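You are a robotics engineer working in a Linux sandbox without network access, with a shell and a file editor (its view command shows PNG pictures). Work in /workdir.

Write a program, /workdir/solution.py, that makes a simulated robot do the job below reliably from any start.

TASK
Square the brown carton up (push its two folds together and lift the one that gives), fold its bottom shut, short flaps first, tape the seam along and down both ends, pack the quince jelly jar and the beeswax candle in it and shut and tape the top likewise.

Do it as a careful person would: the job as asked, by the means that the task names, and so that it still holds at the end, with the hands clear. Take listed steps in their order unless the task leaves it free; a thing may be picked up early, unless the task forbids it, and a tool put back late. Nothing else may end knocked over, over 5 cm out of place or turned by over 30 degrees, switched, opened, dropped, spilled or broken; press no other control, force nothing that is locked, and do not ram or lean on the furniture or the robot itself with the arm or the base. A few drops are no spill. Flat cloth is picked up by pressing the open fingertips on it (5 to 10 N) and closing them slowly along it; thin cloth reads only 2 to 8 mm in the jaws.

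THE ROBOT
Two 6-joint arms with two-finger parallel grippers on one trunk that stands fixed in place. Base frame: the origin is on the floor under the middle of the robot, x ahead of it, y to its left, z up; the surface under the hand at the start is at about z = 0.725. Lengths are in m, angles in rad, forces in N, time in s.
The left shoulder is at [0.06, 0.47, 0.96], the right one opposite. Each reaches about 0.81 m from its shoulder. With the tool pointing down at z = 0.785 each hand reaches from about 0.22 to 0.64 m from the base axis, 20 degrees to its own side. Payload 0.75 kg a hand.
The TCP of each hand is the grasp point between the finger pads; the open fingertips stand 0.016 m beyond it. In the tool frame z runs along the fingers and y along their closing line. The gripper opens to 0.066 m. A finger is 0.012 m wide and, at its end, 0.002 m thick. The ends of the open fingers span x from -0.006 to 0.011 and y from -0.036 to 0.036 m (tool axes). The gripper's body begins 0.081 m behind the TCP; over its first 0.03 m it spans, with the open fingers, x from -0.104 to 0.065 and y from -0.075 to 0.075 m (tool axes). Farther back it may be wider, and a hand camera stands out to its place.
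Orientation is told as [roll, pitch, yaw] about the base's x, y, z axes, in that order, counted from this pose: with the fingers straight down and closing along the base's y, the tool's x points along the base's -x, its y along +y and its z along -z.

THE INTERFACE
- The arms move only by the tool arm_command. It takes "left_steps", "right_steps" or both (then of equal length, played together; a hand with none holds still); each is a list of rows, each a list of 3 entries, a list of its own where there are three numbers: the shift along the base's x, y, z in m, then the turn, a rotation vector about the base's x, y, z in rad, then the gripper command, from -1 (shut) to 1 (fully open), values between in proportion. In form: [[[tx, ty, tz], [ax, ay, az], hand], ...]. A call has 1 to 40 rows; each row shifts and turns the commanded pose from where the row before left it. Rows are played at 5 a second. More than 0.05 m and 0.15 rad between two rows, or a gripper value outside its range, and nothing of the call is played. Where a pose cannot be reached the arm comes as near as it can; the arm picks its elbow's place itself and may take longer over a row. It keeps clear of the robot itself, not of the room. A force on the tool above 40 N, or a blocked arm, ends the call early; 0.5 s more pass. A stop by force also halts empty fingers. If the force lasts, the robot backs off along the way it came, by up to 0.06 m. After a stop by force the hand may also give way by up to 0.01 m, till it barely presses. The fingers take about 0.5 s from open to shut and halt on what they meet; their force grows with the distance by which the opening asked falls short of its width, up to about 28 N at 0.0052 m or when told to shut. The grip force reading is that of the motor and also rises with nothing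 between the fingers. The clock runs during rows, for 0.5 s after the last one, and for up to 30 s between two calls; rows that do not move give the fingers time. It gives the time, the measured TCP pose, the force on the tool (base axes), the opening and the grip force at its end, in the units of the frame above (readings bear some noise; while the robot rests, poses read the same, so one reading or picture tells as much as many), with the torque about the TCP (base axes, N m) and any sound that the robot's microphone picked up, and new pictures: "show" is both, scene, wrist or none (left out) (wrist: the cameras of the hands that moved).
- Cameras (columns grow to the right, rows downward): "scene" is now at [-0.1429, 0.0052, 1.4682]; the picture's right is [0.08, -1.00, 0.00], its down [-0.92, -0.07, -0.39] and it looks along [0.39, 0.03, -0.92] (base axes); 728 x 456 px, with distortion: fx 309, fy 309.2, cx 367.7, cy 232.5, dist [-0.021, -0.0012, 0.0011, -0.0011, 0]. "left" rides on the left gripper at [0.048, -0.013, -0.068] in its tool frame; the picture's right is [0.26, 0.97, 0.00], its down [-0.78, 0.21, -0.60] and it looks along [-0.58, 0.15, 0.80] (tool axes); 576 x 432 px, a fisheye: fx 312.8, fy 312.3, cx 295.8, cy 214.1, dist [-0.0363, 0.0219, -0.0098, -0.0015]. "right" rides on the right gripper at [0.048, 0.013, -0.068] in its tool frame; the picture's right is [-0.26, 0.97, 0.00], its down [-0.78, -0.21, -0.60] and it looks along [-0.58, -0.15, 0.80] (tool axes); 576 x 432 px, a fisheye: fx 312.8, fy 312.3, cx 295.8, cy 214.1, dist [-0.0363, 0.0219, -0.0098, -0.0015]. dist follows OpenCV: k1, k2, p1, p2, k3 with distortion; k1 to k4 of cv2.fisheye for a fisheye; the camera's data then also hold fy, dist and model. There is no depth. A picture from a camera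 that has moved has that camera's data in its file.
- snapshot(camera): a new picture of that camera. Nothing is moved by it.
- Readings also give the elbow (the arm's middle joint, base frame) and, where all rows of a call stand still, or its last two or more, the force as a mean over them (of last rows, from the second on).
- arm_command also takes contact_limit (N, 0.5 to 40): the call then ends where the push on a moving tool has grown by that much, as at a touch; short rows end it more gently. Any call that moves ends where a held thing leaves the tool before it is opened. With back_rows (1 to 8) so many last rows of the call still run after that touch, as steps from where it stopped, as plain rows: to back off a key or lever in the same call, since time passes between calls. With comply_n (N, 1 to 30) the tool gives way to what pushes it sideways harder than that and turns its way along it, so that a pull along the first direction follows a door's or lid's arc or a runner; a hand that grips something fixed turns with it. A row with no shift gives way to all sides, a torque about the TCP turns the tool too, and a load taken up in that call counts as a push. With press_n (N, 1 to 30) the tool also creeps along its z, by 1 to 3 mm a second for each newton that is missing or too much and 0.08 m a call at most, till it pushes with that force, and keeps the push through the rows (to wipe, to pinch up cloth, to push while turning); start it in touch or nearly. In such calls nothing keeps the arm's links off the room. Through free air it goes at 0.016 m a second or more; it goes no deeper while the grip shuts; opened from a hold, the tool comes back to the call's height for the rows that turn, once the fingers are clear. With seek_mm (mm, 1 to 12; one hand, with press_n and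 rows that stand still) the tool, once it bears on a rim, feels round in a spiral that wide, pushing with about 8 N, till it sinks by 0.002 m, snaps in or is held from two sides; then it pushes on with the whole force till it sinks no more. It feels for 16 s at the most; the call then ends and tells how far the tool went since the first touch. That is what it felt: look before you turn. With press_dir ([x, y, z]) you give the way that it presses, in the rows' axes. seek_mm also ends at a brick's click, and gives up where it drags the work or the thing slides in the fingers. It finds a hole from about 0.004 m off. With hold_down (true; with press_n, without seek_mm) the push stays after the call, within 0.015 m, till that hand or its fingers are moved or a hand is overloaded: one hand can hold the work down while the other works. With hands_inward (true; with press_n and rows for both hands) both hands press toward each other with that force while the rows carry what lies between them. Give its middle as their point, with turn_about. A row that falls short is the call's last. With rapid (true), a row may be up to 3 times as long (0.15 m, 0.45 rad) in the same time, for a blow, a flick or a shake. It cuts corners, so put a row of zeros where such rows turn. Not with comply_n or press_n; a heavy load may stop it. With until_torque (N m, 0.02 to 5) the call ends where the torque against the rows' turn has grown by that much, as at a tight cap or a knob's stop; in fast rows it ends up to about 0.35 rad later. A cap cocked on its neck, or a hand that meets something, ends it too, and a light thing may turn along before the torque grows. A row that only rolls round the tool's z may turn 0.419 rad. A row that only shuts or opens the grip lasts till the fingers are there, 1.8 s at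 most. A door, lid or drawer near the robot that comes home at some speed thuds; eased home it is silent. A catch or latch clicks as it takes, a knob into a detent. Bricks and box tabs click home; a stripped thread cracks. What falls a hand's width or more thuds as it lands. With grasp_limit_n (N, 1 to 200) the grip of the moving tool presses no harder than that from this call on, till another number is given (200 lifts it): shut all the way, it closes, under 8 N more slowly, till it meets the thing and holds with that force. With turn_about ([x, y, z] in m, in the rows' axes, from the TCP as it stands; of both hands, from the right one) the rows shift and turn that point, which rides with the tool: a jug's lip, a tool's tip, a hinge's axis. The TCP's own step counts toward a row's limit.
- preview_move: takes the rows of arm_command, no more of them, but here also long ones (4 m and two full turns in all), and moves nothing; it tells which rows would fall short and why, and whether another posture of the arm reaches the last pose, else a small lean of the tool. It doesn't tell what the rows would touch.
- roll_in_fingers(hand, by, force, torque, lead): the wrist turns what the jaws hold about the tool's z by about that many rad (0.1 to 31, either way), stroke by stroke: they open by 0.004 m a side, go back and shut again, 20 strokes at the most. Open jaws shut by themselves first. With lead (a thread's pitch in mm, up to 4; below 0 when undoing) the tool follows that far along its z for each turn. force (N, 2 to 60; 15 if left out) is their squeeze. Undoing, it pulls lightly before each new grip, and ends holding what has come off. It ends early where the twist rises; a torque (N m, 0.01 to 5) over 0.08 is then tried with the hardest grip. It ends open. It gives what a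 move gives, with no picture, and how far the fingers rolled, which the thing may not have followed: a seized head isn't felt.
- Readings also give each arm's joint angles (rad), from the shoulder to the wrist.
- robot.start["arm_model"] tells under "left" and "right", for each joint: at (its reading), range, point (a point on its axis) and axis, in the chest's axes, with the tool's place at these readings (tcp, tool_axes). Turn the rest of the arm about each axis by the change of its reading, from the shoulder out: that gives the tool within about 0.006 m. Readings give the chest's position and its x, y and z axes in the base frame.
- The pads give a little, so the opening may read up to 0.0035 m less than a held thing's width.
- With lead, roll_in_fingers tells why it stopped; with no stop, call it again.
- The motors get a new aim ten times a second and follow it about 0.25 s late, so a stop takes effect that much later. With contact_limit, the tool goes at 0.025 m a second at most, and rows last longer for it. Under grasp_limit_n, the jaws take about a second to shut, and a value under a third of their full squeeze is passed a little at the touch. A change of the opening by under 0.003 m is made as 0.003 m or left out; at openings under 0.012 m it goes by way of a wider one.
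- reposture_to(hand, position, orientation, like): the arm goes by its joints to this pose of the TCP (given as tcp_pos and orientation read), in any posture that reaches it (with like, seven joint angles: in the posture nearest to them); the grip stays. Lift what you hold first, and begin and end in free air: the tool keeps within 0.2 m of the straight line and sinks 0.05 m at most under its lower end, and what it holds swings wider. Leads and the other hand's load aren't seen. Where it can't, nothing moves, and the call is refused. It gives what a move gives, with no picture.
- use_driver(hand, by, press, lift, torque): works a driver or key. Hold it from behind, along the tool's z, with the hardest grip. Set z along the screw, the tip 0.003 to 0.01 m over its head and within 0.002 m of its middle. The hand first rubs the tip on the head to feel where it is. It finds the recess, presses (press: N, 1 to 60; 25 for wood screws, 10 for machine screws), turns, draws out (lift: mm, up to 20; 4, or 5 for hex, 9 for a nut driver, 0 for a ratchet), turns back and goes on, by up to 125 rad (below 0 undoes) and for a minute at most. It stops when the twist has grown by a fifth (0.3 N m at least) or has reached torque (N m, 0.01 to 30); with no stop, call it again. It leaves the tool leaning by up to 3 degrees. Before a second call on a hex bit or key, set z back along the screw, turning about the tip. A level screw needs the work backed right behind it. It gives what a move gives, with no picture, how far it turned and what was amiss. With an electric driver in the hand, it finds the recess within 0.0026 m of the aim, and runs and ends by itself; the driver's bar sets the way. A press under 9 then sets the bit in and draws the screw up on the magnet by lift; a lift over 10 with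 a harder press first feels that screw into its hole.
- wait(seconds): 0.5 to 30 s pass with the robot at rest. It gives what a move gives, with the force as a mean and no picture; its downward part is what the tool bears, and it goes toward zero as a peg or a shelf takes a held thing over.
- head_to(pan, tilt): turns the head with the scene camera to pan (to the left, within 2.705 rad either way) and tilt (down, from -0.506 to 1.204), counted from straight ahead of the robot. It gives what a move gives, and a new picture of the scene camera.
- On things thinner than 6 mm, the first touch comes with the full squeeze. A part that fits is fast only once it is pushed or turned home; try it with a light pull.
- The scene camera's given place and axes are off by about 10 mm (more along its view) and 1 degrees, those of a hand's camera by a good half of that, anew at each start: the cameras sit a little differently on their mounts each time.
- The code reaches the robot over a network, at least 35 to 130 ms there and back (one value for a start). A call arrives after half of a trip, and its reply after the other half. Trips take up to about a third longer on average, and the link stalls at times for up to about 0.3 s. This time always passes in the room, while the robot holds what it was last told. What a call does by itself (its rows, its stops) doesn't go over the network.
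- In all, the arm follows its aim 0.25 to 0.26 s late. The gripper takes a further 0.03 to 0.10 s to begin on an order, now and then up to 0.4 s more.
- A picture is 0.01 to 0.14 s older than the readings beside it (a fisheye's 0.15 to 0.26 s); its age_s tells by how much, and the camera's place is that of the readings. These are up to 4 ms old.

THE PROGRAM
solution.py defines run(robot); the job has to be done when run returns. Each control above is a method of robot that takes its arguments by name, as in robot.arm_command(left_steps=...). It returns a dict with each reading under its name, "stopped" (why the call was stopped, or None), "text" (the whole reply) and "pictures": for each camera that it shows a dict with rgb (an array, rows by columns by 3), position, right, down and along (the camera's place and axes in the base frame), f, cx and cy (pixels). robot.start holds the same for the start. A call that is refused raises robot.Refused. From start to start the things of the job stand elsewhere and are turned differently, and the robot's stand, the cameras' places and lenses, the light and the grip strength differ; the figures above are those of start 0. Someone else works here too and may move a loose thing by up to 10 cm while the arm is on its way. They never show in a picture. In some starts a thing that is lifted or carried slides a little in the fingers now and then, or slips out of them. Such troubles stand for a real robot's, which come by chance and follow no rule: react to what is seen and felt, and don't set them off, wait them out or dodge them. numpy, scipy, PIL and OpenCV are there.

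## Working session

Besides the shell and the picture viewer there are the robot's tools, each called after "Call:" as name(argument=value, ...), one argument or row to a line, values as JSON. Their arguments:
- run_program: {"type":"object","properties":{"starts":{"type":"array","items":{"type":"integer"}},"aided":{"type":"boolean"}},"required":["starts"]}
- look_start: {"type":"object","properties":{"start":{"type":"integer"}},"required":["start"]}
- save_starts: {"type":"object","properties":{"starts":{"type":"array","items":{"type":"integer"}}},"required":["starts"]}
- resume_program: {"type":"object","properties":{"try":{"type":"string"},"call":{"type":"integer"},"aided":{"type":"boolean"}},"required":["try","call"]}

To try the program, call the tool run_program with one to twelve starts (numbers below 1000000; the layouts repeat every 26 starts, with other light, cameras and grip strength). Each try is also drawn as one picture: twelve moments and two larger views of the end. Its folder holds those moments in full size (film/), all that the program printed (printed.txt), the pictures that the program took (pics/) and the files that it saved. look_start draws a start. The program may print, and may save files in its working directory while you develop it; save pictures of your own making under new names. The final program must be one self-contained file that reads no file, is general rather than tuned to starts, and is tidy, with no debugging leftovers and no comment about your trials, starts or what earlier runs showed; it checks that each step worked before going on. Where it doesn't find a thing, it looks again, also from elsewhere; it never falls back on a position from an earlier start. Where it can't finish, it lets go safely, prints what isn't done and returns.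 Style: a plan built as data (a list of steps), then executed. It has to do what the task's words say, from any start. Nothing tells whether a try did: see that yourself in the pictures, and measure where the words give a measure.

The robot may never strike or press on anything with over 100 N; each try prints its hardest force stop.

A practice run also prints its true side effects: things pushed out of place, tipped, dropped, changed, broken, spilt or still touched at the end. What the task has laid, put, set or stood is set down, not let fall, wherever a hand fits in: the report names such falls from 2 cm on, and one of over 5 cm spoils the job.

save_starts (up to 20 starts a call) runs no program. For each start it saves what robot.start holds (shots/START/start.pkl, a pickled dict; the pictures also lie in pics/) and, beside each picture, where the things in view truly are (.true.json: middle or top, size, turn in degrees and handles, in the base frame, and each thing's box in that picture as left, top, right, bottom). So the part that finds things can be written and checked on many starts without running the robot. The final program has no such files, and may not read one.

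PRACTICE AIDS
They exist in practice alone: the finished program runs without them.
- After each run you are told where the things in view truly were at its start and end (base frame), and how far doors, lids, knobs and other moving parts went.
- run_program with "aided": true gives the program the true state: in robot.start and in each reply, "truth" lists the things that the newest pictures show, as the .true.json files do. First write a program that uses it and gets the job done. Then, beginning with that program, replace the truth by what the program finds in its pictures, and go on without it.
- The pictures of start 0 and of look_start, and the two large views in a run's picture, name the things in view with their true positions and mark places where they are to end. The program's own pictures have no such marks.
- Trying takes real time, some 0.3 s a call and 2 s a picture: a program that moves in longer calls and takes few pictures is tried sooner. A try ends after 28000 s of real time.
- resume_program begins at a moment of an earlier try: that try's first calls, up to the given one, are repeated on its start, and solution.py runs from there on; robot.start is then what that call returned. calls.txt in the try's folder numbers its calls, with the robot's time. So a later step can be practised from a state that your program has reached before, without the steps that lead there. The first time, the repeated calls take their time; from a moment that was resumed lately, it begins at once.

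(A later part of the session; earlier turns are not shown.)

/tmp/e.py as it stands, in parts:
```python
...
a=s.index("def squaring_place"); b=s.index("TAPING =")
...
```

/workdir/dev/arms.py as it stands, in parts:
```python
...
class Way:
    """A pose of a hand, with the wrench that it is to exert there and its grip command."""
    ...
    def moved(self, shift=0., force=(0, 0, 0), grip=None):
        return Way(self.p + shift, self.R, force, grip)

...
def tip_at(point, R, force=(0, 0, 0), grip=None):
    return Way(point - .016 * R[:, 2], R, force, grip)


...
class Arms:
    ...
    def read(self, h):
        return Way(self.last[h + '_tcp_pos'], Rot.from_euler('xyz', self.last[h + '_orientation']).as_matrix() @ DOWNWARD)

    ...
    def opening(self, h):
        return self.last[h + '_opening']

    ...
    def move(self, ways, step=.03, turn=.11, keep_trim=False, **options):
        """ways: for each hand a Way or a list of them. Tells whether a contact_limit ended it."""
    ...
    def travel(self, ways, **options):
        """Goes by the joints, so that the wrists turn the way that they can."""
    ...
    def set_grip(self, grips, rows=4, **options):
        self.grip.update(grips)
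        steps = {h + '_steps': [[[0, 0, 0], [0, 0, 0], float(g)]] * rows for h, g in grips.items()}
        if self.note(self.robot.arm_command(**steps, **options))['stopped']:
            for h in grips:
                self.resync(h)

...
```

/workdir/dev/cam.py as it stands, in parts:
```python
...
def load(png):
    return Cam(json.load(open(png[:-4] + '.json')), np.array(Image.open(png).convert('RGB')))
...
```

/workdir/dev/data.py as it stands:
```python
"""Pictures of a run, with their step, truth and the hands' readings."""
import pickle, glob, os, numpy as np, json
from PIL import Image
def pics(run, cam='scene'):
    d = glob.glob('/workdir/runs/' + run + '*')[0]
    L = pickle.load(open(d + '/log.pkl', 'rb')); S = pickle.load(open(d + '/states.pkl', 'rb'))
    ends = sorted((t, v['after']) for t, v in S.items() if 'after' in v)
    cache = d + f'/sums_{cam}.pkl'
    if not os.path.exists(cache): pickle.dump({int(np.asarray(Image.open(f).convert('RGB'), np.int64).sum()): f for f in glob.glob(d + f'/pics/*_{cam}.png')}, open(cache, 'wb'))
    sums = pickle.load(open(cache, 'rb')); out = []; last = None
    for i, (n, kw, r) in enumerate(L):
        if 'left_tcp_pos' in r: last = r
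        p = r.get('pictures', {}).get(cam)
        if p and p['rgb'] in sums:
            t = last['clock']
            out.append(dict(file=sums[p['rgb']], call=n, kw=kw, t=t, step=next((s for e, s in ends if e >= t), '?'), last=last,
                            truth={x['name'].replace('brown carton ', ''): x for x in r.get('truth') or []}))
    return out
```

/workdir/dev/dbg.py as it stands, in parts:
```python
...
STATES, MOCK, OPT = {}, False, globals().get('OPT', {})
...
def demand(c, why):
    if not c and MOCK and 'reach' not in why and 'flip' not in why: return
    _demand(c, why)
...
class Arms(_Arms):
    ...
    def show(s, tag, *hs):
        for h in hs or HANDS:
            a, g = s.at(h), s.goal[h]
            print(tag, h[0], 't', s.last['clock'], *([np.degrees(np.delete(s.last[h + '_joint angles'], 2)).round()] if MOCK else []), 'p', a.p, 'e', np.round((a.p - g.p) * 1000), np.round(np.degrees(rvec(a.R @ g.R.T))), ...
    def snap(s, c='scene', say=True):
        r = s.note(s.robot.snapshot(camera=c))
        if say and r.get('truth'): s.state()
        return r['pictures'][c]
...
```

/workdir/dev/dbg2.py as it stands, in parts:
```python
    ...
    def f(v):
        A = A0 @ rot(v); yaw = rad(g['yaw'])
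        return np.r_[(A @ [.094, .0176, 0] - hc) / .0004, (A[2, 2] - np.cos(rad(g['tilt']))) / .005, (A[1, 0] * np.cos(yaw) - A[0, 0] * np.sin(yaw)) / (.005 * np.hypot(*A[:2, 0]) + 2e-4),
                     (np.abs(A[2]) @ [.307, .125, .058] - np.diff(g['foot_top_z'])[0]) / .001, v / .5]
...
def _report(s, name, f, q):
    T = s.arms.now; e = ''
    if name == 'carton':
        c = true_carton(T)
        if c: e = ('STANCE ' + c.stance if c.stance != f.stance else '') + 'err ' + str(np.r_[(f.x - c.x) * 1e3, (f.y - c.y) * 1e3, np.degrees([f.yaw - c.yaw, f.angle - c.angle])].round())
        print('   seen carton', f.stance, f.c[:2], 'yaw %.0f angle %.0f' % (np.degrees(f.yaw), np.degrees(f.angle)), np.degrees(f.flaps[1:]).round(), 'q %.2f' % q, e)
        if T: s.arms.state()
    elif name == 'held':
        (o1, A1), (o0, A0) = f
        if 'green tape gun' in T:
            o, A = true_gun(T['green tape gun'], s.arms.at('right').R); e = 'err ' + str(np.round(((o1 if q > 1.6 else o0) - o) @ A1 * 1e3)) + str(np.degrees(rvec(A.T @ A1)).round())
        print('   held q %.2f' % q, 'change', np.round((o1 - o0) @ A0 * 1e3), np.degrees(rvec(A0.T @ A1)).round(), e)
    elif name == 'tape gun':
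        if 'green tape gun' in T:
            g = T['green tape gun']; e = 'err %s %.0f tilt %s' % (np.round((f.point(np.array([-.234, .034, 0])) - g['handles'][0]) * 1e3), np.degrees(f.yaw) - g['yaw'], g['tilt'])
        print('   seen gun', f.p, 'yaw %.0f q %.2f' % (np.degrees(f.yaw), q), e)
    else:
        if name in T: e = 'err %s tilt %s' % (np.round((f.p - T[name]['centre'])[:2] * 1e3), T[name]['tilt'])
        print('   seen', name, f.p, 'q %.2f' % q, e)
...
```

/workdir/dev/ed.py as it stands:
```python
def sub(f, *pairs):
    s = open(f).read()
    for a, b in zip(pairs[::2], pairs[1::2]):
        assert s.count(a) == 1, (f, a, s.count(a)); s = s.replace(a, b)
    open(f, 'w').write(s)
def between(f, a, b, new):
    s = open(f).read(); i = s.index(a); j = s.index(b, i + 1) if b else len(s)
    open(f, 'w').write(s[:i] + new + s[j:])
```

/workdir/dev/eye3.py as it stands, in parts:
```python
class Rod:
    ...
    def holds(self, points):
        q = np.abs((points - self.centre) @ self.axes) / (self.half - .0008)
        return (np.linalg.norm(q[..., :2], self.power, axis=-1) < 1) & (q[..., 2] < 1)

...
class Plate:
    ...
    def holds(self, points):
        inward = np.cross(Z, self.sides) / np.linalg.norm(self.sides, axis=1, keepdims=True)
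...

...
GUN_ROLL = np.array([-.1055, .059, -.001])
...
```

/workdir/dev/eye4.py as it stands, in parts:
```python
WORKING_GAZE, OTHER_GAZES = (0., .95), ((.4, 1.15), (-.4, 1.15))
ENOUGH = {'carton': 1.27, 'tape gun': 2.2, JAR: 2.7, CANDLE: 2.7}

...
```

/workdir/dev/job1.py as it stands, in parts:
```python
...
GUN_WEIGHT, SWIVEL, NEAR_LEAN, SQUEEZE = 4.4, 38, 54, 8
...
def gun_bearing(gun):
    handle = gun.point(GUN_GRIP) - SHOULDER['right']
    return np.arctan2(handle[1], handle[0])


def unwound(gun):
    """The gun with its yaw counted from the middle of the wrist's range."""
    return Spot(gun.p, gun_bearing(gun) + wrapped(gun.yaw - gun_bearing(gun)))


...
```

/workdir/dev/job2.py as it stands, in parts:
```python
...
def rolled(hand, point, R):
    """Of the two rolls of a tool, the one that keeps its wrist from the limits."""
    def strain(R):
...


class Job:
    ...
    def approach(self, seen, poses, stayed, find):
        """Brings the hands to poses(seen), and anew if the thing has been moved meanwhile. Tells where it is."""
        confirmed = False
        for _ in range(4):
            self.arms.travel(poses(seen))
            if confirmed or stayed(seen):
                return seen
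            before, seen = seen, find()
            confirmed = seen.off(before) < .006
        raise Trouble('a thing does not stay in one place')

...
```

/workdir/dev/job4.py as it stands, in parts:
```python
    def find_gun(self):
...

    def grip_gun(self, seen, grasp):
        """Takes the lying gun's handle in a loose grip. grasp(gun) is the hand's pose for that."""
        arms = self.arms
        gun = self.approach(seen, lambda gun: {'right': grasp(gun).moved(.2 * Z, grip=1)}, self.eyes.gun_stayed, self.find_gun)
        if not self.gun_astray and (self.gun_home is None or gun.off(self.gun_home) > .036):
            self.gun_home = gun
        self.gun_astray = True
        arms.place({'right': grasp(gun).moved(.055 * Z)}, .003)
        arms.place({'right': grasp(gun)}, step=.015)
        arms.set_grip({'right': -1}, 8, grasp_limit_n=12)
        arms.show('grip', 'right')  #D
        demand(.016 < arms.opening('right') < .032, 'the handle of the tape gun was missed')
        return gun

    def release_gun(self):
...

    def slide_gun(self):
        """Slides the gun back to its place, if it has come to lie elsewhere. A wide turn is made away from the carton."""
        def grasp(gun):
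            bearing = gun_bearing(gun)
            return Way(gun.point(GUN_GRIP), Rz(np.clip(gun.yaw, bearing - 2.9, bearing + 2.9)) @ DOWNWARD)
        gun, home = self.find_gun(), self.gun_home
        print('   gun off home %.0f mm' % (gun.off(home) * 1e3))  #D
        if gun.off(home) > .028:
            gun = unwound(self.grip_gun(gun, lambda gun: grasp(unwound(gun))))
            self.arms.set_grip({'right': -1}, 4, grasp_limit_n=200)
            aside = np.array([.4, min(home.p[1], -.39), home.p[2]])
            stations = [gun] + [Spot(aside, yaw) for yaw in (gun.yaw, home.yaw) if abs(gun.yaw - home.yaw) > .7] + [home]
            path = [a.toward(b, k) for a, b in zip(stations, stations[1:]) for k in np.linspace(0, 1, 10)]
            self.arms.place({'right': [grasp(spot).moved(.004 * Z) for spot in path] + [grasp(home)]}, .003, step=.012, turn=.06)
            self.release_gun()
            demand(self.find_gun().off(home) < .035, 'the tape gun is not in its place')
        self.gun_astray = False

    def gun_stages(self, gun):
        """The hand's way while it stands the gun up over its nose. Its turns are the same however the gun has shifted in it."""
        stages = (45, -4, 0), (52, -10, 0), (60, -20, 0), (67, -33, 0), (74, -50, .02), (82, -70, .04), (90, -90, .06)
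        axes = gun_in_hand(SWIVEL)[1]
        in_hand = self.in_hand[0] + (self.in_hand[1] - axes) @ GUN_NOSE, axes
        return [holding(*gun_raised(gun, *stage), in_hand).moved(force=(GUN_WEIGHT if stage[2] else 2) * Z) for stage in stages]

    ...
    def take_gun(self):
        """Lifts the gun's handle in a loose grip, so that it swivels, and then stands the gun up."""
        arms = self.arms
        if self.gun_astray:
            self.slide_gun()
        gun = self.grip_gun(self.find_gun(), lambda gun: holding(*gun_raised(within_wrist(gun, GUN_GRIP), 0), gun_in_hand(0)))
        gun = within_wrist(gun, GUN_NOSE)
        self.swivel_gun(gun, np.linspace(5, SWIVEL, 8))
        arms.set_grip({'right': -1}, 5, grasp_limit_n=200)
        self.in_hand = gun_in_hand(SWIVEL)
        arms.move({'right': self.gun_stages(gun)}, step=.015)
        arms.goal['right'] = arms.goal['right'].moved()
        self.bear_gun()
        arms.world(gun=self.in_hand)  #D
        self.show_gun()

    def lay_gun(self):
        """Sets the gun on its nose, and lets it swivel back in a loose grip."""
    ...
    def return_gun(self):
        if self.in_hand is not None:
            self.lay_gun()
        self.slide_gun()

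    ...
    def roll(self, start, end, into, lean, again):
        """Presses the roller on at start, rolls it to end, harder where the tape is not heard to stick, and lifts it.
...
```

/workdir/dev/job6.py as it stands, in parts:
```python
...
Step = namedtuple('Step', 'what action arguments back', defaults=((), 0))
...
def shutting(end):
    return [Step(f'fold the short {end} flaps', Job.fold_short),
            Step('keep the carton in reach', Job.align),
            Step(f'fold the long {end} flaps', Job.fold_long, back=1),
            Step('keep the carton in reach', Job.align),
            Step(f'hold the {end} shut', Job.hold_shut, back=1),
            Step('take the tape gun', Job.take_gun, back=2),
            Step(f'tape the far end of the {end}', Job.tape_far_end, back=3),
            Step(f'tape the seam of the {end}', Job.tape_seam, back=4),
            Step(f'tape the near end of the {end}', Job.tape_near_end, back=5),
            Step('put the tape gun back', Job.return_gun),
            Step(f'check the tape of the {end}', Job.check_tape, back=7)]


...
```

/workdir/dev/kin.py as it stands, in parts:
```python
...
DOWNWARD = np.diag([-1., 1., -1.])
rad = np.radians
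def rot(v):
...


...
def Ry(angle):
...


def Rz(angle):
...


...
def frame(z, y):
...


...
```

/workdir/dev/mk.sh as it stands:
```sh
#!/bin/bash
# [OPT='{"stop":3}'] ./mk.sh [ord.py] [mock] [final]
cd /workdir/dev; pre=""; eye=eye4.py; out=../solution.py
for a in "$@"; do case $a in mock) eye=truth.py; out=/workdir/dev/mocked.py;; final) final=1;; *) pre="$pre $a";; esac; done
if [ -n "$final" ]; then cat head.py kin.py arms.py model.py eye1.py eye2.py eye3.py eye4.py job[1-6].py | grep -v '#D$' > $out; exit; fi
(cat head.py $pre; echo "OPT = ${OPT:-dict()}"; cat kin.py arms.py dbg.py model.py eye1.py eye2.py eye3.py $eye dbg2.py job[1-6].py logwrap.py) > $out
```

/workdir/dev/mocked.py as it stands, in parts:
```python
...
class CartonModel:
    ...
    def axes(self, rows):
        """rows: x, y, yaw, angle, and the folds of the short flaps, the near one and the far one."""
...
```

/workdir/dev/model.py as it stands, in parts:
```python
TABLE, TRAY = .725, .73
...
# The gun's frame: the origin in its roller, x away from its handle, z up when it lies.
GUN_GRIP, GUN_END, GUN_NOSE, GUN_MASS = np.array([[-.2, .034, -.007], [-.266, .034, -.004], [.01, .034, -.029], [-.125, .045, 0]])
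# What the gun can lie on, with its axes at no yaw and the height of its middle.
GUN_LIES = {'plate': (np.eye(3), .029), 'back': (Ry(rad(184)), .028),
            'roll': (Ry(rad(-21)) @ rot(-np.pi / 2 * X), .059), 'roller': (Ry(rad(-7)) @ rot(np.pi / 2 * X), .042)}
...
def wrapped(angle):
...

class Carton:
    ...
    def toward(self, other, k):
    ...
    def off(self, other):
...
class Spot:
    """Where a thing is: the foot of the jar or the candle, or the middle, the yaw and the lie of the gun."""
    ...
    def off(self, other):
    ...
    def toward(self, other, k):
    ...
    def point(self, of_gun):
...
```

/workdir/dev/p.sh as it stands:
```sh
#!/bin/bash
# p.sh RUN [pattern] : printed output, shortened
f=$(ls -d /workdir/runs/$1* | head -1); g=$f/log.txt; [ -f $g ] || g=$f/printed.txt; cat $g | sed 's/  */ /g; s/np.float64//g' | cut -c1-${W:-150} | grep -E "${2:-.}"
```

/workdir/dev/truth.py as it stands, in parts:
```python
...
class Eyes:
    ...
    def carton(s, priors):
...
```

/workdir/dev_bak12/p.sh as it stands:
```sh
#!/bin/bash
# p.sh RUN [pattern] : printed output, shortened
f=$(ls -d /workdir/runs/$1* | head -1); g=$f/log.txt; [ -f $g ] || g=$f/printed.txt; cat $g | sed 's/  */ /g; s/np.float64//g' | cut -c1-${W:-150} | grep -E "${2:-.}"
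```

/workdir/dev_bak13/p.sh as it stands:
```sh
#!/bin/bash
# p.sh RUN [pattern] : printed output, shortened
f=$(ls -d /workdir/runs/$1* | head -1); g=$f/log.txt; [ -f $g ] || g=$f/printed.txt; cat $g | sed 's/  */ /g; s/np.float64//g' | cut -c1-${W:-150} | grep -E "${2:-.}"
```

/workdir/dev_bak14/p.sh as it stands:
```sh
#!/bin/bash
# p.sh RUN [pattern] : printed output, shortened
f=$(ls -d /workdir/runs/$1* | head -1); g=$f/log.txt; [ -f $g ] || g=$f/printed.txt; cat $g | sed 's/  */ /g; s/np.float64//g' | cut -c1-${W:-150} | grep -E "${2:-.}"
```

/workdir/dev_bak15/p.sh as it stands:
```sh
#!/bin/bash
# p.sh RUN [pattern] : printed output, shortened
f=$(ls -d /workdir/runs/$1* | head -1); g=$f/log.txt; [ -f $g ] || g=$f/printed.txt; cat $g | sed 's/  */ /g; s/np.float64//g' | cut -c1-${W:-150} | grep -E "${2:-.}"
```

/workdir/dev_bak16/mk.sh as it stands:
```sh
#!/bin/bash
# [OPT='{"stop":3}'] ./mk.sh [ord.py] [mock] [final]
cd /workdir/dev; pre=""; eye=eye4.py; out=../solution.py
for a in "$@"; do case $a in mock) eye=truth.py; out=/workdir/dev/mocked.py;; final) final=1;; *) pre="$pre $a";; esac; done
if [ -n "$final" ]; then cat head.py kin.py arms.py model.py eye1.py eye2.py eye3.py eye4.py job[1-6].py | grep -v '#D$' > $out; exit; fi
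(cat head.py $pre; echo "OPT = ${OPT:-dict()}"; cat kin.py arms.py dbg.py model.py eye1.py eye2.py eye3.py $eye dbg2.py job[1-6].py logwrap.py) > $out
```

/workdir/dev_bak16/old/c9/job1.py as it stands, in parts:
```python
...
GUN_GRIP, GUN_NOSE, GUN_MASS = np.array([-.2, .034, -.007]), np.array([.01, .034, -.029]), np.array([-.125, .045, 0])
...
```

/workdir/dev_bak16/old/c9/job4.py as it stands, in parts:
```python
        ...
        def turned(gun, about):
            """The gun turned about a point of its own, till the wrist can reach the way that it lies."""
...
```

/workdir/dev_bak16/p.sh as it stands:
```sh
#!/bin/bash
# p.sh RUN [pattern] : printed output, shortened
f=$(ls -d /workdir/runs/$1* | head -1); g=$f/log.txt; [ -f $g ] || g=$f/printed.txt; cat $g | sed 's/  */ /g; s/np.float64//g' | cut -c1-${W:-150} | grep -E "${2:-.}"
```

```bash
cd /workdir/dev; python3 - <<'E'
from ed import *
s = open('job4.py').read(); i = s.index('    def slide_gun('); j = s.index('    def gun_stages')
open('job4.py', 'w').write(s[:i] + '''    def slide_gun(self, seen, place):
        """Slides the gun as it lies. A wide turn is made away from the carton."""
        def grasp(gun):
            bearing = gun_bearing(gun)
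            return Way(gun.point(GUN_GRIP), Rz(np.clip(gun.yaw, bearing - 2.9, bearing + 2.9)) @ DOWNWARD)
        gun = unwound(self.grip_gun(seen, lambda gun: grasp(unwound(gun))))
        self.arms.set_grip({'right': -1}, 4, grasp_limit_n=200)
        stations = [gun] + [gun_aside(gun, yaw) for yaw in (gun.yaw, place.yaw) if abs(gun.yaw - place.yaw) > .7] + [place]
        path = [a.toward(b, k) for a, b in zip(stations, stations[1:]) for k in np.linspace(0, 1, 10)]
        self.arms.place({'right': [grasp(spot).moved(.004 * Z) for spot in path] + [grasp(place)]}, .003, step=.012, turn=.06)
        self.release_gun()

    def flip_gun(self, seen):
        """Stands the gun on its nose, letting it swivel in a loose grip of its handle's end, and lays it over onto its plate."""
        arms = self.arms

        def by_end(gun, angle, lean=0, lift=0.):
            nose, A = np.r_[gun.point(GUN_NOSE)[:2], TABLE], Rz(gun.yaw)
            end = nose + rot(rad(angle) * A[:, 1]) @ (gun.point(GUN_END) - nose)
            return Way(end + lift * Z, A @ Ry(rad(lean)) @ DOWNWARD, (GUN_WEIGHT if lift else 2 * bool(angle)) * Z)
        gun = self.grip_gun(seen, lambda gun: by_end(gun, 0))
        place = Spot(gun.p - .04 * X)
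        arms.move({'right': [by_end(gun, -a) for a in np.linspace(5, 94, 10)]}, step=.014)
        arms.set_grip({'right': -1}, 5, grasp_limit_n=200)
        arms.show('up', 'right'); arms.snap()  #D
        arms.move({'right': [by_end(gun, -94, 0, .025), by_end(place, 90, 0, .025), by_end(place, 78, -12, .015), by_end(place, 65, -25)]}, step=.012)
        arms.set_grip({'right': -1}, 4, grasp_limit_n=12)
        arms.show('over', 'right'); arms.snap()  #D
        arms.move({'right': [by_end(place, a, -a * 25 / 65) for a in np.linspace(58, 0, 8)]}, step=.014)
        self.release_gun()

    def tip_gun(self, gun):
        """Pushes the gun over from its edge onto its plate, by the top of its roll."""
        out = gun.axes[:, 2]
        foot = np.r_[gun.point(GUN_ROLL)[:2], TABLE] - .025 * out
        R, spoke = rolled('right', foot + .1 * Z, frame(-Z, out)), gun.point(GUN_ROLL) + .029 * out + .033 * Z - foot
        arc = [tip_at(foot + rot(rad(a) * np.cross(out, Z)) @ spoke, R) for a in (0, 15, 30, 45)]
        self.arms.travel({'right': arc[0].moved(.03 * out + .13 * Z, grip=-1)})
        self.arms.place({'right': arc[0].moved(.03 * out)}, .004)
        self.arms.move({'right': arc + [arc[-1].moved(.05 * Z)]}, step=.008)

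    def restore_gun(self):
        """Brings the gun back onto its plate and to its place, however it has come to lie."""
        for tolerance in np.linspace(.028, .04, 6 * self.gun_astray):
            gun = self.find_gun()
            print('   gun off home %.0f mm' % (gun.off(self.gun_home) * 1e3))  #D
            if gun.off(self.gun_home) < tolerance:
                self.gun_astray = False
                break
            if gun.lie == 'plate':
                self.slide_gun(gun, self.gun_home)
            elif gun.lie != 'back':
                self.tip_gun(gun)
            elif gun.off(gun_aside(gun)) > tolerance:
                self.slide_gun(gun, gun_aside(gun))
            else:
                self.flip_gun(gun)
        demand(not self.gun_astray, 'the tape gun is not in its place')

''' + s[j:])
sub('job4.py', """        if self.gun_astray:
            self.slide_gun()
""", "", """            self.lay_gun()
        self.slide_gun()""", """            self.lay_gun()
        self.restore_gun()""")
sub('job1.py', "wrapped(gun.yaw - gun_bearing(gun)))\n", '''wrapped(gun.yaw - gun_bearing(gun)), gun.lie)


def gun_aside(gun, yaw=0.):
    """The gun where it has room to be turned."""
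    return Spot(np.array([.45, -.39, gun.p[2]]), yaw, gun.lie)
''')
sub('job6.py', """            Step('keep the carton in reach', Job.align),
            Step(f'hold the {end} shut', Job.hold_shut, back=1),
            Step('take the tape gun', Job.take_gun, back=2),
            Step(f'tape the far end of the {end}', Job.tape_far_end, back=3),
            Step(f'tape the seam of the {end}', Job.tape_seam, back=4),
            Step(f'tape the near end of the {end}', Job.tape_near_end, back=5),
            Step('put the tape gun back', Job.return_gun),
            Step(f'check the tape of the {end}', Job.check_tape, back=7)]""", """            Step('have the tape gun ready', Job.restore_gun),
            Step('keep the carton in reach', Job.align),
            Step(f'hold the {end} shut', Job.hold_shut, back=1),
            Step('take the tape gun', Job.take_gun, back=3),
            Step(f'tape the far end of the {end}', Job.tape_far_end, back=4),
            Step(f'tape the seam of the {end}', Job.tape_seam, back=5),
            Step(f'tape the near end of the {end}', Job.tape_near_end, back=6),
            Step('put the tape gun back', Job.return_gun),
            Step(f'check the tape of the {end}', Job.check_tape, back=8)]""")
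sub('job2.py', "seen.off(before) < .006", "seen.off(before) < .009")
sub('eye4.py', "'tape gun': 2.2", "'tape gun': 2.")
sub('dbg2.py', "print('   seen gun', f.p,", "print('   seen gun', f.lie, f.p,")
E
cat truth.py res.py; sed -n 168,180p ../runs/097_start32/calls.txt
```

```text
def rect_pts(c, size, yaw):
    A = Rz(rad(yaw)); g = np.array(np.meshgrid(np.linspace(-.5, .5, 30) * size[0], np.linspace(-.5, .5, 30) * size[1], [0])).reshape(3, -1).T
    return (np.array(c) + g @ A.T)[:, :2]
class Eyes:
    def __init__(s, arms): s.b = s.arms = arms; s.began = 'RESUME' in globals(); s.mount = None
    def calibrate(s): pass
    def carton(s, priors):
        if s.began: return priors[0]
        s.began = 1; return true_carton(s.b.T)
    def carton_stayed(s, *c): return True
    gun_stayed = carton_stayed
    def item_under_hand(s, *a): return True
    def bare_pieces(s, box): return 0
    def gun(s):
        g = s.b.T.get('green tape gun') or {'handles': [[.27, -.38, .754]], 'yaw': 0}
        if 'gun' in OPT and s.b.job.gun_astray: return Spot(s.b.job.gun_home.p + [*OPT['gun'][:2], 0], rad(OPT.pop('gun')[2]))
        return Spot(np.array(g['handles'][0]) + Rz(rad(g['yaw'])) @ (GUN_MASS + [.234, -.034, 0]), rad(g['yaw']))
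    def held_gun(s, roller, axes, *a): return roller, axes
    def item(s, name): return Spot(np.r_[s.b.T[name]['centre'][:2], TRAY])
    def clutter(s):
        T = s.b.T; gun = s.gun(); a = np.linspace(0, 2 * np.pi, 24); ring = np.c_[np.cos(a), np.sin(a)]
        l = T.get('carton leaflet') or {'centre': [.7, 0, 0], 'size': [.42, .193], 'yaw': -90}
        leaf = rect_pts(l['centre'], l['size'], l['yaw']); tray = rect_pts(T['gift tray']['centre'], T['gift tray']['size'], T['gift tray']['yaw'])
        g = np.vstack([[-.11, .058] + .055 * ring, .012 * ring, np.linspace([-.295, .045], [-.17, .045], 10), np.linspace([-.07, .09], [-.01, .026], 8)])
        tall = np.vstack([leaf, gun.point(0 * Z)[:2] + g @ Rz(gun.yaw)[:2, :2].T] + [T[n]['centre'][:2] + .025 * ring for n in ('quince jelly jar', 'beeswax candle')])
        return np.vstack([tall, tray]), tall
"""python3 res.py RUN [INDEX|cCALL] -> ord.py with the state before that step (its first time); without, lists the steps"""
import sys, pickle, glob
run = glob.glob('/workdir/runs/' + sys.argv[1] + '*')[0]
calls = [(int(l.split()[0]), float(l.split()[1]), l.split()[3]) for l in open(run + '/calls.txt') if l.split()[0].isdigit()]
S = pickle.load(open(run + '/states.pkl', 'rb'))
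def call_at(t): return min((c for c in calls if c[2] == 'wait'), key=lambda c: abs(c[1] - t))[0]
if len(sys.argv) < 3:
    print([(v['index'], v['before'], t, call_at(t)) for t, v in S.items() if 'before' in v]); sys.exit()
if sys.argv[2][0] == 'c': n = int(sys.argv[2][1:]); t = [c[1] for c in calls if c[0] == n][0]; k = min(S, key=lambda x: abs(x - t))
else: k = [t for t, v in S.items() if 'before' in v and v['index'] == int(sys.argv[2])][int(sys.argv[3]) if len(sys.argv) > 3 else 0]; n = call_at(k)
print('try', run.split('/')[-1], 'call', n, 't', k); open('/workdir/dev/ord.py', 'w').write('RESUME = %r\n' % pickle.dumps(S[k]))
168 332.2 s arm_command
169 333.8 s arm_command
170 338.5 s arm_command
171 341.2 s arm_command
172 341.3 s snapshot
173 342.3 s wait
174 343.5 s arm_command
175 351.3 s arm_command
176 351.4 s snapshot
177 361.0 s wait
178 362.0 s wait
179 369.8 s arm_command
180 369.9 s snapshot
```

```bash
cd /workdir/dev; python3 - <<'E'
from ed import *
sub('truth.py', "        if 'gun' in OPT and s.b.job.gun_astray: return Spot(s.b.job.gun_home.p + [*OPT['gun'][:2], 0], rad(OPT.pop('gun')[2]))\n",
"        if OPT.get('gun') and s.b.job.gun_astray: x, y, yaw, lie = OPT['gun'].pop(0); return Spot(np.r_[x, y, TABLE + GUN_LIES[lie][1]], rad(yaw), lie)\n")
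E
OPT='{"stop":17,"gun":[(.6,-.34,146,"roll"),(.63,-.28,146,"plate"),(.445,-.44,-28,"back"),(.45,-.39,0,"back"),(.4,-.5,20,"roller"),(.5,-.3,-170,"back"),(.45,-.28,-158,"plate")]}' ./mk.sh mock; NEAR=.008 python3 mock.py ../shots/7 | awk '/STEP 15/,/STEP 16/' | cut -c1-200; python3 res.py 097_start32 c177;  OPT='{"start":8,"stop":12}' ./mk.sh ord.py
```

```text
==== STEP 15 return_gun t 341.3
   ## near lay_gun:1491 {'gun-table': -0.001}
nose down r t 353.7 [  14.    4.  119.    2.   62. -161.] p [ 0.363 -0.388  0.89 ] e [-1. -1.  1.] [-0. -1. -0.] F [1.2, 0.2, -0.1] op 0.0
   ## near set_grip:312 {'gun-table': 0.003}
   ## near swivel_gun:1452 {'gun-board': 0.0, 'gun-table': -0.132}
   gun off home 245 mm
   gun off home 289 mm
   ## near grip_gun:1374 {'right-limit': 0.007, 'right-table': 0.004}
grip r t 399.4 [  14.   67.   39.   -0.   55. -132.] p [ 0.694 -0.314  0.747] e [0. 0. 1.] [ 0. -0. -0.] F [1.2, 0.2, -0.1] op 0.0
   ## near slide_gun:1393 {'right-limit': 0.005}
   gun off home 246 mm
grip r t 433.4 [-2. 37. 96. -0. 46. 26.] p [ 0.507 -0.485  0.755] e [ 0. -0.  0.] [-0. -0. -0.] F [1.2, 0.2, -0.1] op 0.0
   gun off home 246 mm
grip r t 454.7 [ 7. 52. 67. -0. 60.  7.] p [ 0.591 -0.401  0.748] e [ 0. -0.  0.] [ 0. -0. -0.] F [1.2, 0.2, -0.1] op 0.0
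up r t 464.3 [ 18. -25. 126.  -0.  79.  18.] p [ 0.274 -0.401  1.   ] e [-3. -0.  4.] [ 0. -0. -0.] F [1.2, 0.2, -0.1] op 0.0
   TRUE wall 2 b[0 ? 0 0] t[0 ? 0 0] ton [0.4, 0.05, 0.727] y-94.0 t0
over r t 473.9 [ 13.  -7. 115.  -8.  47.  17.] p [ 0.449 -0.401  0.992] e [-1.  0.  7.] [ 0. -1. -0.] F [1.2, 0.2, -0.1] op 0.0
   TRUE wall 2 b[0 ? 0 0] t[0 ? 0 0] ton [0.4, 0.05, 0.727] y-94.0 t0
   ## near flip_gun:1412 {'right-board': 0.006}
   ## near set_grip:312 {'right-board': 0.006}
   gun off home 128 mm
   gun off home 251 mm
grip r t 513.1 [  25.   31.  108.   -0.   40. -165.] p [ 0.424 -0.302  0.755] e [0. 0. 0.] [ 0. -0.  0.] F [1.2, 0.2, -0.1] op 0.0
==== STEP 16 check_tape t 537.1
try 097_start32 call 177 t 361.0
```

Call:
resume_program(
  try="097_start32",
  call=177,
  aided=true,
)

```text
start 32: the program ran to its end; ended at 483 s after 55 calls; force stops 0; side effects: gift carton back bottom is still touched; gift carton front bottom is still touched; gift tape gun is still touched; picture: runs/098_start32/film.png
truly, at the start (base frame, m): brown carton middle [0.403, 0.039, 0.727], turned -118.0 degrees; quince jelly jar middle [0.442, 0.322, 0.763], turned -76.0 degrees; brown carton inside top [0.363, 0.06, 0.793], turned -118.0 degrees; beeswax candle middle [0.354, 0.301, 0.76], turned 14.0 degrees; brown carton back wall middle [0.343, -0.076, 0.735], turned to 178.0 degrees (shut 90.0, open 0.0); brown carton back bottom flap middle [0.268, -0.037, 0.735], turned to 0.0 degrees (shut 90.0, open 0.0); gift tray middle [0.398, 0.311, 0.732], turned -76.0 degrees; brown carton left wall middle [0.419, 0.071, 0.733], turned to 2.0 degrees (shut 90.0, open 0.0); brown carton front bottom flap middle [0.329, 0.078, 0.727], turned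 to 0.0 degrees (shut 90.0, open 0.0); brown carton left bottom flap middle [0.348, 0.108, 0.733], turned to 0.0 degrees (shut 90.0, open 0.0); brown carton back top flap middle [0.417, -0.115, 0.735], turned to 0.0 degrees (shut 90.0, open 0.0); brown carton front top flap middle [0.477, 0.0, 0.727], turned to 0.0 degrees (shut 90.0, open 0.0); brown carton left top flap middle [0.49, 0.033, 0.733], turned to 0.0 degrees (shut 90.0, open 0.0); green tape gun middle [0.375, -0.339, 0.754], turned 4.0 degrees; carton leaflet middle [0.758, 0.024, 0.858], turned -91.0 degrees
truly, at the end (base frame, m): brown carton middle [0.347, -0.103, 0.842], turned -36.0 degrees; quince jelly jar middle [0.442, 0.322, 0.763], turned -76.0 degrees; brown carton inside top [0.386, -0.049, 0.887], turned -36.0 degrees; beeswax candle middle [0.354, 0.301, 0.76], turned 14.0 degrees; brown carton left bottom flap middle [0.331, -0.011, 0.88], turned to 105.2 degrees (shut 90.0, open 0.0); brown carton left wall middle [0.307, 0.009, 0.841], turned to 86.9 degrees (shut 90.0, open 0.0); brown carton front bottom flap middle [0.366, -0.076, 0.892], turned to 90.8 degrees (shut 90.0, open 0.0); brown carton back bottom flap middle [0.411, -0.026, 0.893], turned to 90.0 degrees (shut 90.0, open 0.0); green tape gun middle [0.515, -0.269, 1.052], turned 128.0 degrees; brown carton back wall middle [0.431, 0.001, 0.842], turned to 93.1 degrees (shut 90.0, open 0.0); brown carton right bottom flap middle [0.446, -0.091, 0.881], turned to 105.0 degrees (shut 90.0, open 0.0); brown carton left top flap middle [0.307, 0.009, 0.761], turned to -0.0 degrees (shut 90.0, open 0.0); brown carton front top flap middle [0.347, -0.103, 0.758], turned to 0.4 degrees (shut 90.0, open 0.0); brown carton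 back top flap middle [0.431, 0.0, 0.758], turned to 1.2 degrees (shut 90.0, open 0.0); brown carton right wall middle [0.471, -0.111, 0.843], turned to 86.9 degrees (shut 90.0, open 0.0); brown carton right top flap middle [0.471, -0.112, 0.763], turned to 0.0 degrees (shut 90.0, open 0.0)
truly, parts that move: brown carton back wall turns from 90 (shut) to 0 (open) degrees: 178 at the start, 54.6 to 178 on the way, 93.1 at the end; brown carton back bottom flap turns from 90 (shut) to 0 (open) degrees: 0 at the start, 0 to 91 on the way, 90 at the end; brown carton left wall turns from 90 (shut) to 0 (open) degrees: 2 at the start, 2 to 125.4 on the way, 86.9 at the end; brown carton front bottom flap turns from 90 (shut) to 0 (open) degrees: 0 at the start, 0 to 91.1 on the way, 90.8 at the end; brown carton left bottom flap turns from 90 (shut) to 0 (open) degrees: 0 at the start, 0 to 172 on the way, 105.2 at the end; brown carton back top flap turns from 90 (shut) to 0 (open) degrees: 0 at the start, -1.4 to 5.6 on the way, 1.2 at the end; brown carton front top flap turns from 90 (shut) to 0 (open) degrees: 0 at the start, -3 to 3.2 on the way, 0.4 at the end; brown carton left top flap turns from 90 (shut) to 0 (open) degrees: 0 at the start, 0 to 0 on the way, -0 at the end
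```

```bash
cd /workdir/dev; W=170 ./p.sh 098 'gun|STEP|grip|\)\)|STOP'; python3 res.py 097_start39 c183; sed -n 178,186p ../runs/097_start39/calls.txt | tr '\n' ';';  OPT='{"start":8,"stop":12}' ./mk.sh ord.py
```

```text
==== STEP 8 restore_gun t 362.0
 seen gun roll [ 0.591 -0.338 0.784] yaw 147 q 2.66 err [-3. 3. -2.] 1 tilt 90
 gun off home 201 mm
 seen gun plate [ 0.661 -0.248 0.754] yaw 132 q 3.16 err [-1. -0. 0.] -0 tilt 0
 gun off home 284 mm
 gun stayed? 2 mm q 3.20
grip r t 399.2 p [ 0.713 -0.3 0.745] e [ 0. -2. 0.] [ 0. 0. -1.] F [-3.9, -1.3, 8.3] op 0.0296
 seen gun plate [ 0.393 -0.345 0.754] yaw 2 q 3.66 err [1. 1. 0.] 0 tilt 0
 gun off home 2 mm
==== STEP 9 align t 430.5
==== STEP 10 hold_shut t 431.6
==== STEP 11 take_gun t 448.5
 seen gun plate [ 0.394 -0.345 0.754] yaw 2 q 3.66 err [1. 1. 0.] 0 tilt 0
 gun stayed? 0 mm q 3.60
grip r t 469.1 p [ 0.319 -0.359 0.747] e [0. 0. 0.] [-0. -0. -0.] F [0.8, -1.0, 0.7] op 0.0218
==== STEP 12 tape_far_end t 483.1
try 097_start39 call 183 t 379.3
178 360.6 s snapshot;179 361.8 s wait;180 363.0 s arm_command;181 370.9 s arm_command;182 371.0 s snapshot;183 379.3 s wait;184 380.4 s wait;185 388.2 s arm_command;186 388.3 s snapshot;
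```

Call:
resume_program(
  try="097_start39",
  call=183,
  aided=true,
)

```text
start 39: the program ran to its end; ended at 556 s after 82 calls; force stops 1, the hardest at 40 N; side effects: none; picture: runs/099_start39/film.png
truly, at the start (base frame, m): brown carton middle [0.392, 0.045, 0.727], turned -80.0 degrees; quince jelly jar middle [0.444, 0.289, 0.763], turned -99.0 degrees; brown carton inside top [0.349, 0.037, 0.793], turned -80.0 degrees; beeswax candle middle [0.355, 0.303, 0.76], turned -9.0 degrees; brown carton front bottom flap middle [0.31, 0.03, 0.727], turned to 0.0 degrees (shut 90.0, open 0.0); brown carton left bottom flap middle [0.308, 0.065, 0.733], turned to 0.0 degrees (shut 90.0, open 0.0); brown carton back bottom flap middle [0.333, -0.098, 0.735], turned to 0.0 degrees (shut 90.0, open 0.0); brown carton left wall middle [0.386, 0.079, 0.733], turned to 2.0 degrees (shut 90.0, open 0.0); brown carton back wall middle [0.415, -0.083, 0.735], turned to 178.0 degrees (shut 90.0, open 0.0); gift tray middle [0.4, 0.296, 0.732], turned -99.0 degrees; brown carton left top flap middle [0.465, 0.093, 0.733], turned to 0.0 degrees (shut 90.0, open 0.0); brown carton front top flap middle [0.475, 0.059, 0.727], turned to 0.0 degrees (shut 90.0, open 0.0); brown carton back top flap middle [0.498, -0.068, 0.735], turned to 0.0 degrees (shut 90.0, open 0.0); green tape gun middle [0.381, -0.356, 0.754], turned -5.0 degrees; carton leaflet middle [0.696, 0.099, 0.858], turned -90.0 degrees
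truly, at the end (base frame, m): brown carton middle [0.355, -0.111, 0.841], turned -38.0 degrees; quince jelly jar middle [0.444, 0.289, 0.763], turned -99.0 degrees; beeswax candle middle [0.355, 0.303, 0.76], turned -9.0 degrees; green tape gun middle [0.219, -0.22, 0.754], turned -83.0 degrees; gift tray middle [0.4, 0.296, 0.732], turned -99.0 degrees; brown carton front bottom flap middle [0.371, -0.09, 0.912], turned to 53.4 degrees (shut 90.0, open 0.0); brown carton right bottom flap middle [0.454, -0.102, 0.881], turned to 103.4 degrees (shut 90.0, open 0.0); brown carton right wall middle [0.479, -0.123, 0.841], turned to 86.9 degrees (shut 90.0, open 0.0); brown carton front top flap middle [0.355, -0.11, 0.758], turned to 1.3 degrees (shut 90.0, open 0.0); brown carton right top flap middle [0.479, -0.123, 0.762], turned to 0.0 degrees (shut 90.0, open 0.0); brown carton back bottom flap middle [0.426, -0.03, 0.912], turned to 52.7 degrees (shut 90.0, open 0.0); brown carton left bottom flap middle [0.342, -0.019, 0.88], turned to 103.7 degrees (shut 90.0, open 0.0); brown carton back wall middle [0.442, -0.009, 0.841], turned to 93.1 degrees (shut 90.0, open 0.0); brown carton left wall middle [0.318, 0.002, 0.841], turned to 86.9 degrees (shut 90.0, open 0.0)
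truly, parts that move: brown carton front bottom flap turns from 90 (shut) to 0 (open) degrees: 0 at the start, 0 to 91 on the way, 53.4 at the end; brown carton left bottom flap turns from 90 (shut) to 0 (open) degrees: 0 at the start, 0 to 172 on the way, 103.7 at the end; brown carton back bottom flap turns from 90 (shut) to 0 (open) degrees: 0 at the start, 0 to 91 on the way, 52.7 at the end; brown carton left wall turns from 90 (shut) to 0 (open) degrees: 2 at the start, 2 to 122.8 on the way, 86.9 at the end; brown carton back wall turns from 90 (shut) to 0 (open) degrees: 178 at the start, 57.2 to 178 on the way, 93.1 at the end; brown carton left top flap turns from 90 (shut) to 0 (open) degrees: 0 at the start, 0 to 0 on the way, -0 at the end; brown carton front top flap turns from 90 (shut) to 0 (open) degrees: 0 at the start, -3.3 to 3.6 on the way, 1.3 at the end; brown carton back top flap turns from 90 (shut) to 0 (open) degrees: 0 at the start, -1.8 to 6.4 on the way, -0.1 at the end
Setback (have the tape gun ready): stopped in row 22 (right hand): the force on the tool passed its limit at 40 N (the readings are from after the stop); the co
Setback (have the tape gun ready): out of reach
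Setback (have the tape gun ready): the tape gun is not to be seen
Setback (have the tape gun ready): the tape gun is not to be seen
Setback (have the tape gun ready): the tape gun is not to be seen
Not done: have the tape gun ready; keep the carton in reach; hold the bottom shut; take the tape gun; tape the far end of the bottom; tape the seam of the botto
```

```bash
cd /workdir/dev; W=170 ./p.sh 099 'gun|STEP|grip|\)\)|STOP|^up|^over'; cat > t58.py <<'E'
import pickle, sys, glob, numpy as np
L = pickle.load(open(glob.glob('../runs/' + sys.argv[1] + '*')[0] + '/log.pkl', 'rb'))
for i, (n, kw, r) in enumerate(L):
    if not float(sys.argv[2]) < (r.get('clock') or 0) < float(sys.argv[3]): continue
    g = [t for t in r.get('truth') or [] if (sys.argv[4] if len(sys.argv) > 4 else 'gun') in t['name']]; h = 'left' if len(sys.argv) > 4 else 'right'
    print(i, n[:4], r.get('clock'), len(kw.get(h + '_steps', [])), r.get(h + '_tcp_pos'), r.get(h + '_opening'), r.get('heard') or '', [(t['centre'], t['yaw'], t['tilt']) for t in g])
E
```

```text
==== STEP 8 restore_gun t 380.4
 seen gun back [ 0.423 -0.447 0.753] yaw -30 q 3.42 err [-5. -1. -1.] -181 tilt 176
 gun off home 246 mm
 gun stayed? 1 mm q 2.66
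grip r t 397.4 p [ 0.482 -0.494 0.754] e [ 0. 1. -1.] [0. 0. 0.] F [-1.8, 0.8, 1.3] op 0.0224
 seen gun back [ 0.445 -0.387 0.753] yaw -4 q 3.12 err [-8. -5. -9.] -183 tilt 180
 gun off home 246 mm
 gun stayed? 1 mm q 3.14
grip r t 428.4 p [ 0.584 -0.408 0.744] e [-1. -0. -3.] [ 0. -0. 0.] F [-3.1, -0.3, 0.5] op 0.0221
 STOP stopped in row 2 (right hand): the held thing left the tool; the commanded pose is now the measured one
up r t 437.4 p [ 0.274 -0.385 1.005] e [0. 0. 0.] [0. 0. 0.] F [2.5, 0.4, 1.0] op 0.0
over r t 447.2 p [ 0.446 -0.399 0.984] e [ 0. -1. -1.] [ 0. 0. -0.] F [2.2, -0.2, 0.4] op 0.0
 STOP stopped in row 22 (right hand): the force on the tool passed its limit at 40 N (the readings are from after th
Setback (have the tape gun ready): stopped in row 22 (right hand): the force on the tool passed its limit at 40 N (the readings are from after the stop); the commanded po
 at t 452.1 restore_gun:1506 flip_gun:1478 move:246 demand:340 demand:103
==== STEP 8 restore_gun t 463.7
 seen gun roll [ 0.297 -0.258 0.784] yaw -95 q 3.19 err [-0. -3. -2.] 1 tilt 90
 gun off home 186 mm
 seen gun roll [ 0.229 -0.243 0.784] yaw -118 q 2.19 err [-4. -4. -7.] -9 tilt 53
 gun off home 211 mm
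Setback (have the tape gun ready): out of reach
 at t 491.2 restore_gun:1502 tip_gun:1489 move:246 demand:340 demand:103
==== STEP 8 restore_gun t 504.1
 not seen tape gun q 1.18
 seen gun plate [ 0.236 -0.728 0.754] yaw -83 q 1.34 err [ 21. -492. 0.] 0 tilt 0
Setback (have the tape gun ready): the tape gun is not to be seen
 at t 513.4 restore_gun:1494 find_gun:1430 gun:930 search:917 demand:340 demand:103
==== STEP 8 restore_gun t 521.7
 not seen tape gun q 1.20
 seen gun plate [ 0.236 -0.728 0.754] yaw -82 q 1.30 err [ 20. -493. 0.] 1 tilt 0
Setback (have the tape gun ready): the tape gun is not to be seen
 at t 531.2 restore_gun:1494 find_gun:1430 gun:930 search:917 demand:340 demand:103
==== STEP 8 restore_gun t 539.0
 not seen tape gun q 1.03
 seen gun plate [ 0.235 -0.725 0.754] yaw -84 q 1.25 err [ 21. -489. 0.] -1 tilt 0
Setback (have the tape gun ready): the tape gun is not to be seen
 at t 548.3 restore_gun:1494 find_gun:1430 gun:930 search:917 demand:340 demand:103
==== STEP 8 restore_gun t 556.4
Not done: have the tape gun ready; keep the carton in reach; hold the bottom shut; take the tape gun; tape the far end of the bottom; tape the seam of the bottom; tape th
```

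```bash
cd /workdir/dev; python3 t58.py 099 420 440; python3 - <<'E'
import pickle
from data import pics
L=pickle.load(open('../runs/099_start39/log.pkl','rb'))
for n,kw,r in L:
    if 428<(r.get('clock') or 0)<438: print(r['clock'], r['right_grasp_force'], r['right_ft_force'], r['right_ft_torque'])
print([(p['file'],p['t']) for p in pics('099') if 410<p['t']<450])
E
```

```text
25 arm_ 420.1 1 [0.5836, -0.408, 0.7964] 0.066  [([0.467, -0.382, 0.754], 179.0, 180)]
26 arm_ 420.9 1 [0.5824, -0.4094, 0.7965] 0.066  [([0.467, -0.382, 0.754], 179.0, 180)]
27 arm_ 422.3 4 [0.5848, -0.409, 0.7511] 0.066  [([0.467, -0.382, 0.754], 179.0, 180)]
28 arm_ 423.1 1 [0.5848, -0.4091, 0.7464] 0.066  [([0.467, -0.382, 0.754], 179.0, 180)]
29 arm_ 428.4 8 [0.5836, -0.4081, 0.7434] 0.0221  [([0.467, -0.384, 0.754], 175.0, 180)]
30 arm_ 436.6 38 [0.2776, -0.3911, 1.0047] 0.0211  [([0.265, -0.38, 0.887], -55.0, 84)]
31 arm_ 437.4 5 [0.2773, -0.3913, 1.0052] 0.0  [([0.282, -0.304, 0.8], -101.0, 84)]
428.4 10.2 [-3.1, -0.3, 0.5] [0.1, -0.06, 0.07]
436.6 9.9 [2.0, 1.5, -4.6] [-0.03, -0.13, 0.01]
437.4 25.2 [2.5, 0.4, 1.0] [0.01, -0.05, -0.02]
[('/workdir/runs/099_start39/pics/244_scene.png', 410.6), ('/workdir/runs/099_start39/pics/246_scene.png', 415.0), ('/workdir/runs/099_start39/pics/257_scene.png', 437.4), ('/workdir/runs/099_start39/pics/260_scene.png', 447.2)]
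```

```bash
cd /workdir/dev; python3 - <<'E'
from ed import *
sub('model.py', "Ry(rad(184))", "Ry(rad(182))", "[-.266, .034, -.004]", "[-.263, .034, -.005]")
sub('job1.py', "[.45, -.39, gun.p[2]]", "[.51, -.39, gun.p[2]]")
sub('job4.py', "Spot(gun.p - .04 * X)", "Spot(gun.p - .11 * X)", "np.linspace(5, 94, 10)", "np.linspace(5, 90, 10)", "by_end(gun, -94, 0, .025)", "by_end(gun, -90, 0, .025)", "arms.opening('right') < .032", "arms.opening('right') < .04",
"""        arms.show('over', 'right'); arms.snap()  #D
""", """        arms.show('over', 'right'); arms.snap()  #D
        demand(arms.holds('right'), 'the tape gun has left the hand')
""",
"""            if gun.lie == 'plate':
                self.slide_gun(gun, self.gun_home)
            elif gun.lie != 'back':
                self.tip_gun(gun)
            elif gun.off(gun_aside(gun)) > tolerance:
                self.slide_gun(gun, gun_aside(gun))
            else:
                self.flip_gun(gun)
""", """            place = self.gun_home if gun.lie == 'plate' else gun_aside(gun)
            if gun.off(place) >= tolerance:
                self.slide_gun(gun, place)
            elif gun.lie == 'back':
                self.flip_gun(gun)
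            else:
                self.tip_gun(gun)
""")
E
OPT='{"start":8,"stop":12,"setbacks":3}' ./mk.sh ord.py
```

```text
(no output)
```

Call:
resume_program(
  try="097_start39",
  call=183,
  aided=true,
)

```text
start 39: the program ran to its end; ended at 526 s after 71 calls; force stops 0; side effects: gift carton back bottom is still touched; gift carton front bottom is still touched; gift tape gun is still touched; picture: runs/100_start39/film.png
truly, at the start (base frame, m): brown carton middle [0.392, 0.045, 0.727], turned -80.0 degrees; quince jelly jar middle [0.444, 0.289, 0.763], turned -99.0 degrees; brown carton inside top [0.349, 0.037, 0.793], turned -80.0 degrees; beeswax candle middle [0.355, 0.303, 0.76], turned -9.0 degrees; brown carton front bottom flap middle [0.31, 0.03, 0.727], turned to 0.0 degrees (shut 90.0, open 0.0); brown carton left bottom flap middle [0.308, 0.065, 0.733], turned to 0.0 degrees (shut 90.0, open 0.0); brown carton back bottom flap middle [0.333, -0.098, 0.735], turned to 0.0 degrees (shut 90.0, open 0.0); brown carton left wall middle [0.386, 0.079, 0.733], turned to 2.0 degrees (shut 90.0, open 0.0); brown carton back wall middle [0.415, -0.083, 0.735], turned to 178.0 degrees (shut 90.0, open 0.0); gift tray middle [0.4, 0.296, 0.732], turned -99.0 degrees; brown carton left top flap middle [0.465, 0.093, 0.733], turned to 0.0 degrees (shut 90.0, open 0.0); brown carton front top flap middle [0.475, 0.059, 0.727], turned to 0.0 degrees (shut 90.0, open 0.0); brown carton back top flap middle [0.498, -0.068, 0.735], turned to 0.0 degrees (shut 90.0, open 0.0); green tape gun middle [0.381, -0.356, 0.754], turned -5.0 degrees; carton leaflet middle [0.696, 0.099, 0.858], turned -90.0 degrees
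truly, at the end (base frame, m): brown carton middle [0.35, -0.126, 0.841], turned -34.0 degrees; quince jelly jar middle [0.444, 0.289, 0.763], turned -99.0 degrees; brown carton inside top [0.387, -0.07, 0.886], turned -34.0 degrees; beeswax candle middle [0.355, 0.303, 0.76], turned -9.0 degrees; brown carton left bottom flap middle [0.332, -0.034, 0.88], turned to 103.5 degrees (shut 90.0, open 0.0); brown carton front bottom flap middle [0.369, -0.098, 0.892], turned to 90.8 degrees (shut 90.0, open 0.0); brown carton left wall middle [0.306, -0.015, 0.841], turned to 86.9 degrees (shut 90.0, open 0.0); brown carton back bottom flap middle [0.412, -0.046, 0.892], turned to 90.1 degrees (shut 90.0, open 0.0); green tape gun middle [0.521, -0.283, 1.046], turned 110.0 degrees; brown carton back wall middle [0.43, -0.019, 0.841], turned to 93.1 degrees (shut 90.0, open 0.0); brown carton right bottom flap middle [0.449, -0.11, 0.881], turned to 103.3 degrees (shut 90.0, open 0.0); brown carton left top flap middle [0.306, -0.015, 0.762], turned to -0.0 degrees (shut 90.0, open 0.0); brown carton front top flap middle [0.35, -0.126, 0.758], turned to 0.2 degrees (shut 90.0, open 0.0); brown carton back top flap middle [0.43, -0.019, 0.758], turned to 1.3 degrees (shut 90.0, open 0.0); brown carton right wall middle [0.475, -0.129, 0.841], turned to 86.9 degrees (shut 90.0, open 0.0); brown carton right top flap middle [0.475, -0.129, 0.762], turned to 0.0 degrees (shut 90.0, open 0.0)
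truly, parts that move: brown carton front bottom flap turns from 90 (shut) to 0 (open) degrees: 0 at the start, 0 to 90.8 on the way, 90.8 at the end; brown carton left bottom flap turns from 90 (shut) to 0 (open) degrees: 0 at the start, 0 to 104 on the way, 103.5 at the end; brown carton back bottom flap turns from 90 (shut) to 0 (open) degrees: 0 at the start, 0 to 90.1 on the way, 90.1 at the end; brown carton left wall turns from 90 (shut) to 0 (open) degrees: 2 at the start, 2 to 86.9 on the way, 86.9 at the end; brown carton back wall turns from 90 (shut) to 0 (open) degrees: 178 at the start, 93.1 to 178 on the way, 93.1 at the end; brown carton left top flap turns from 90 (shut) to 0 (open) degrees: 0 at the start, 0 to 0 on the way, -0 at the end; brown carton front top flap turns from 90 (shut) to 0 (open) degrees: 0 at the start, 0 to 1.7 on the way, 0.2 at the end; brown carton back top flap turns from 90 (shut) to 0 (open) degrees: 0 at the start, -0.4 to 1.4 on the way, 1.3 at the end
```

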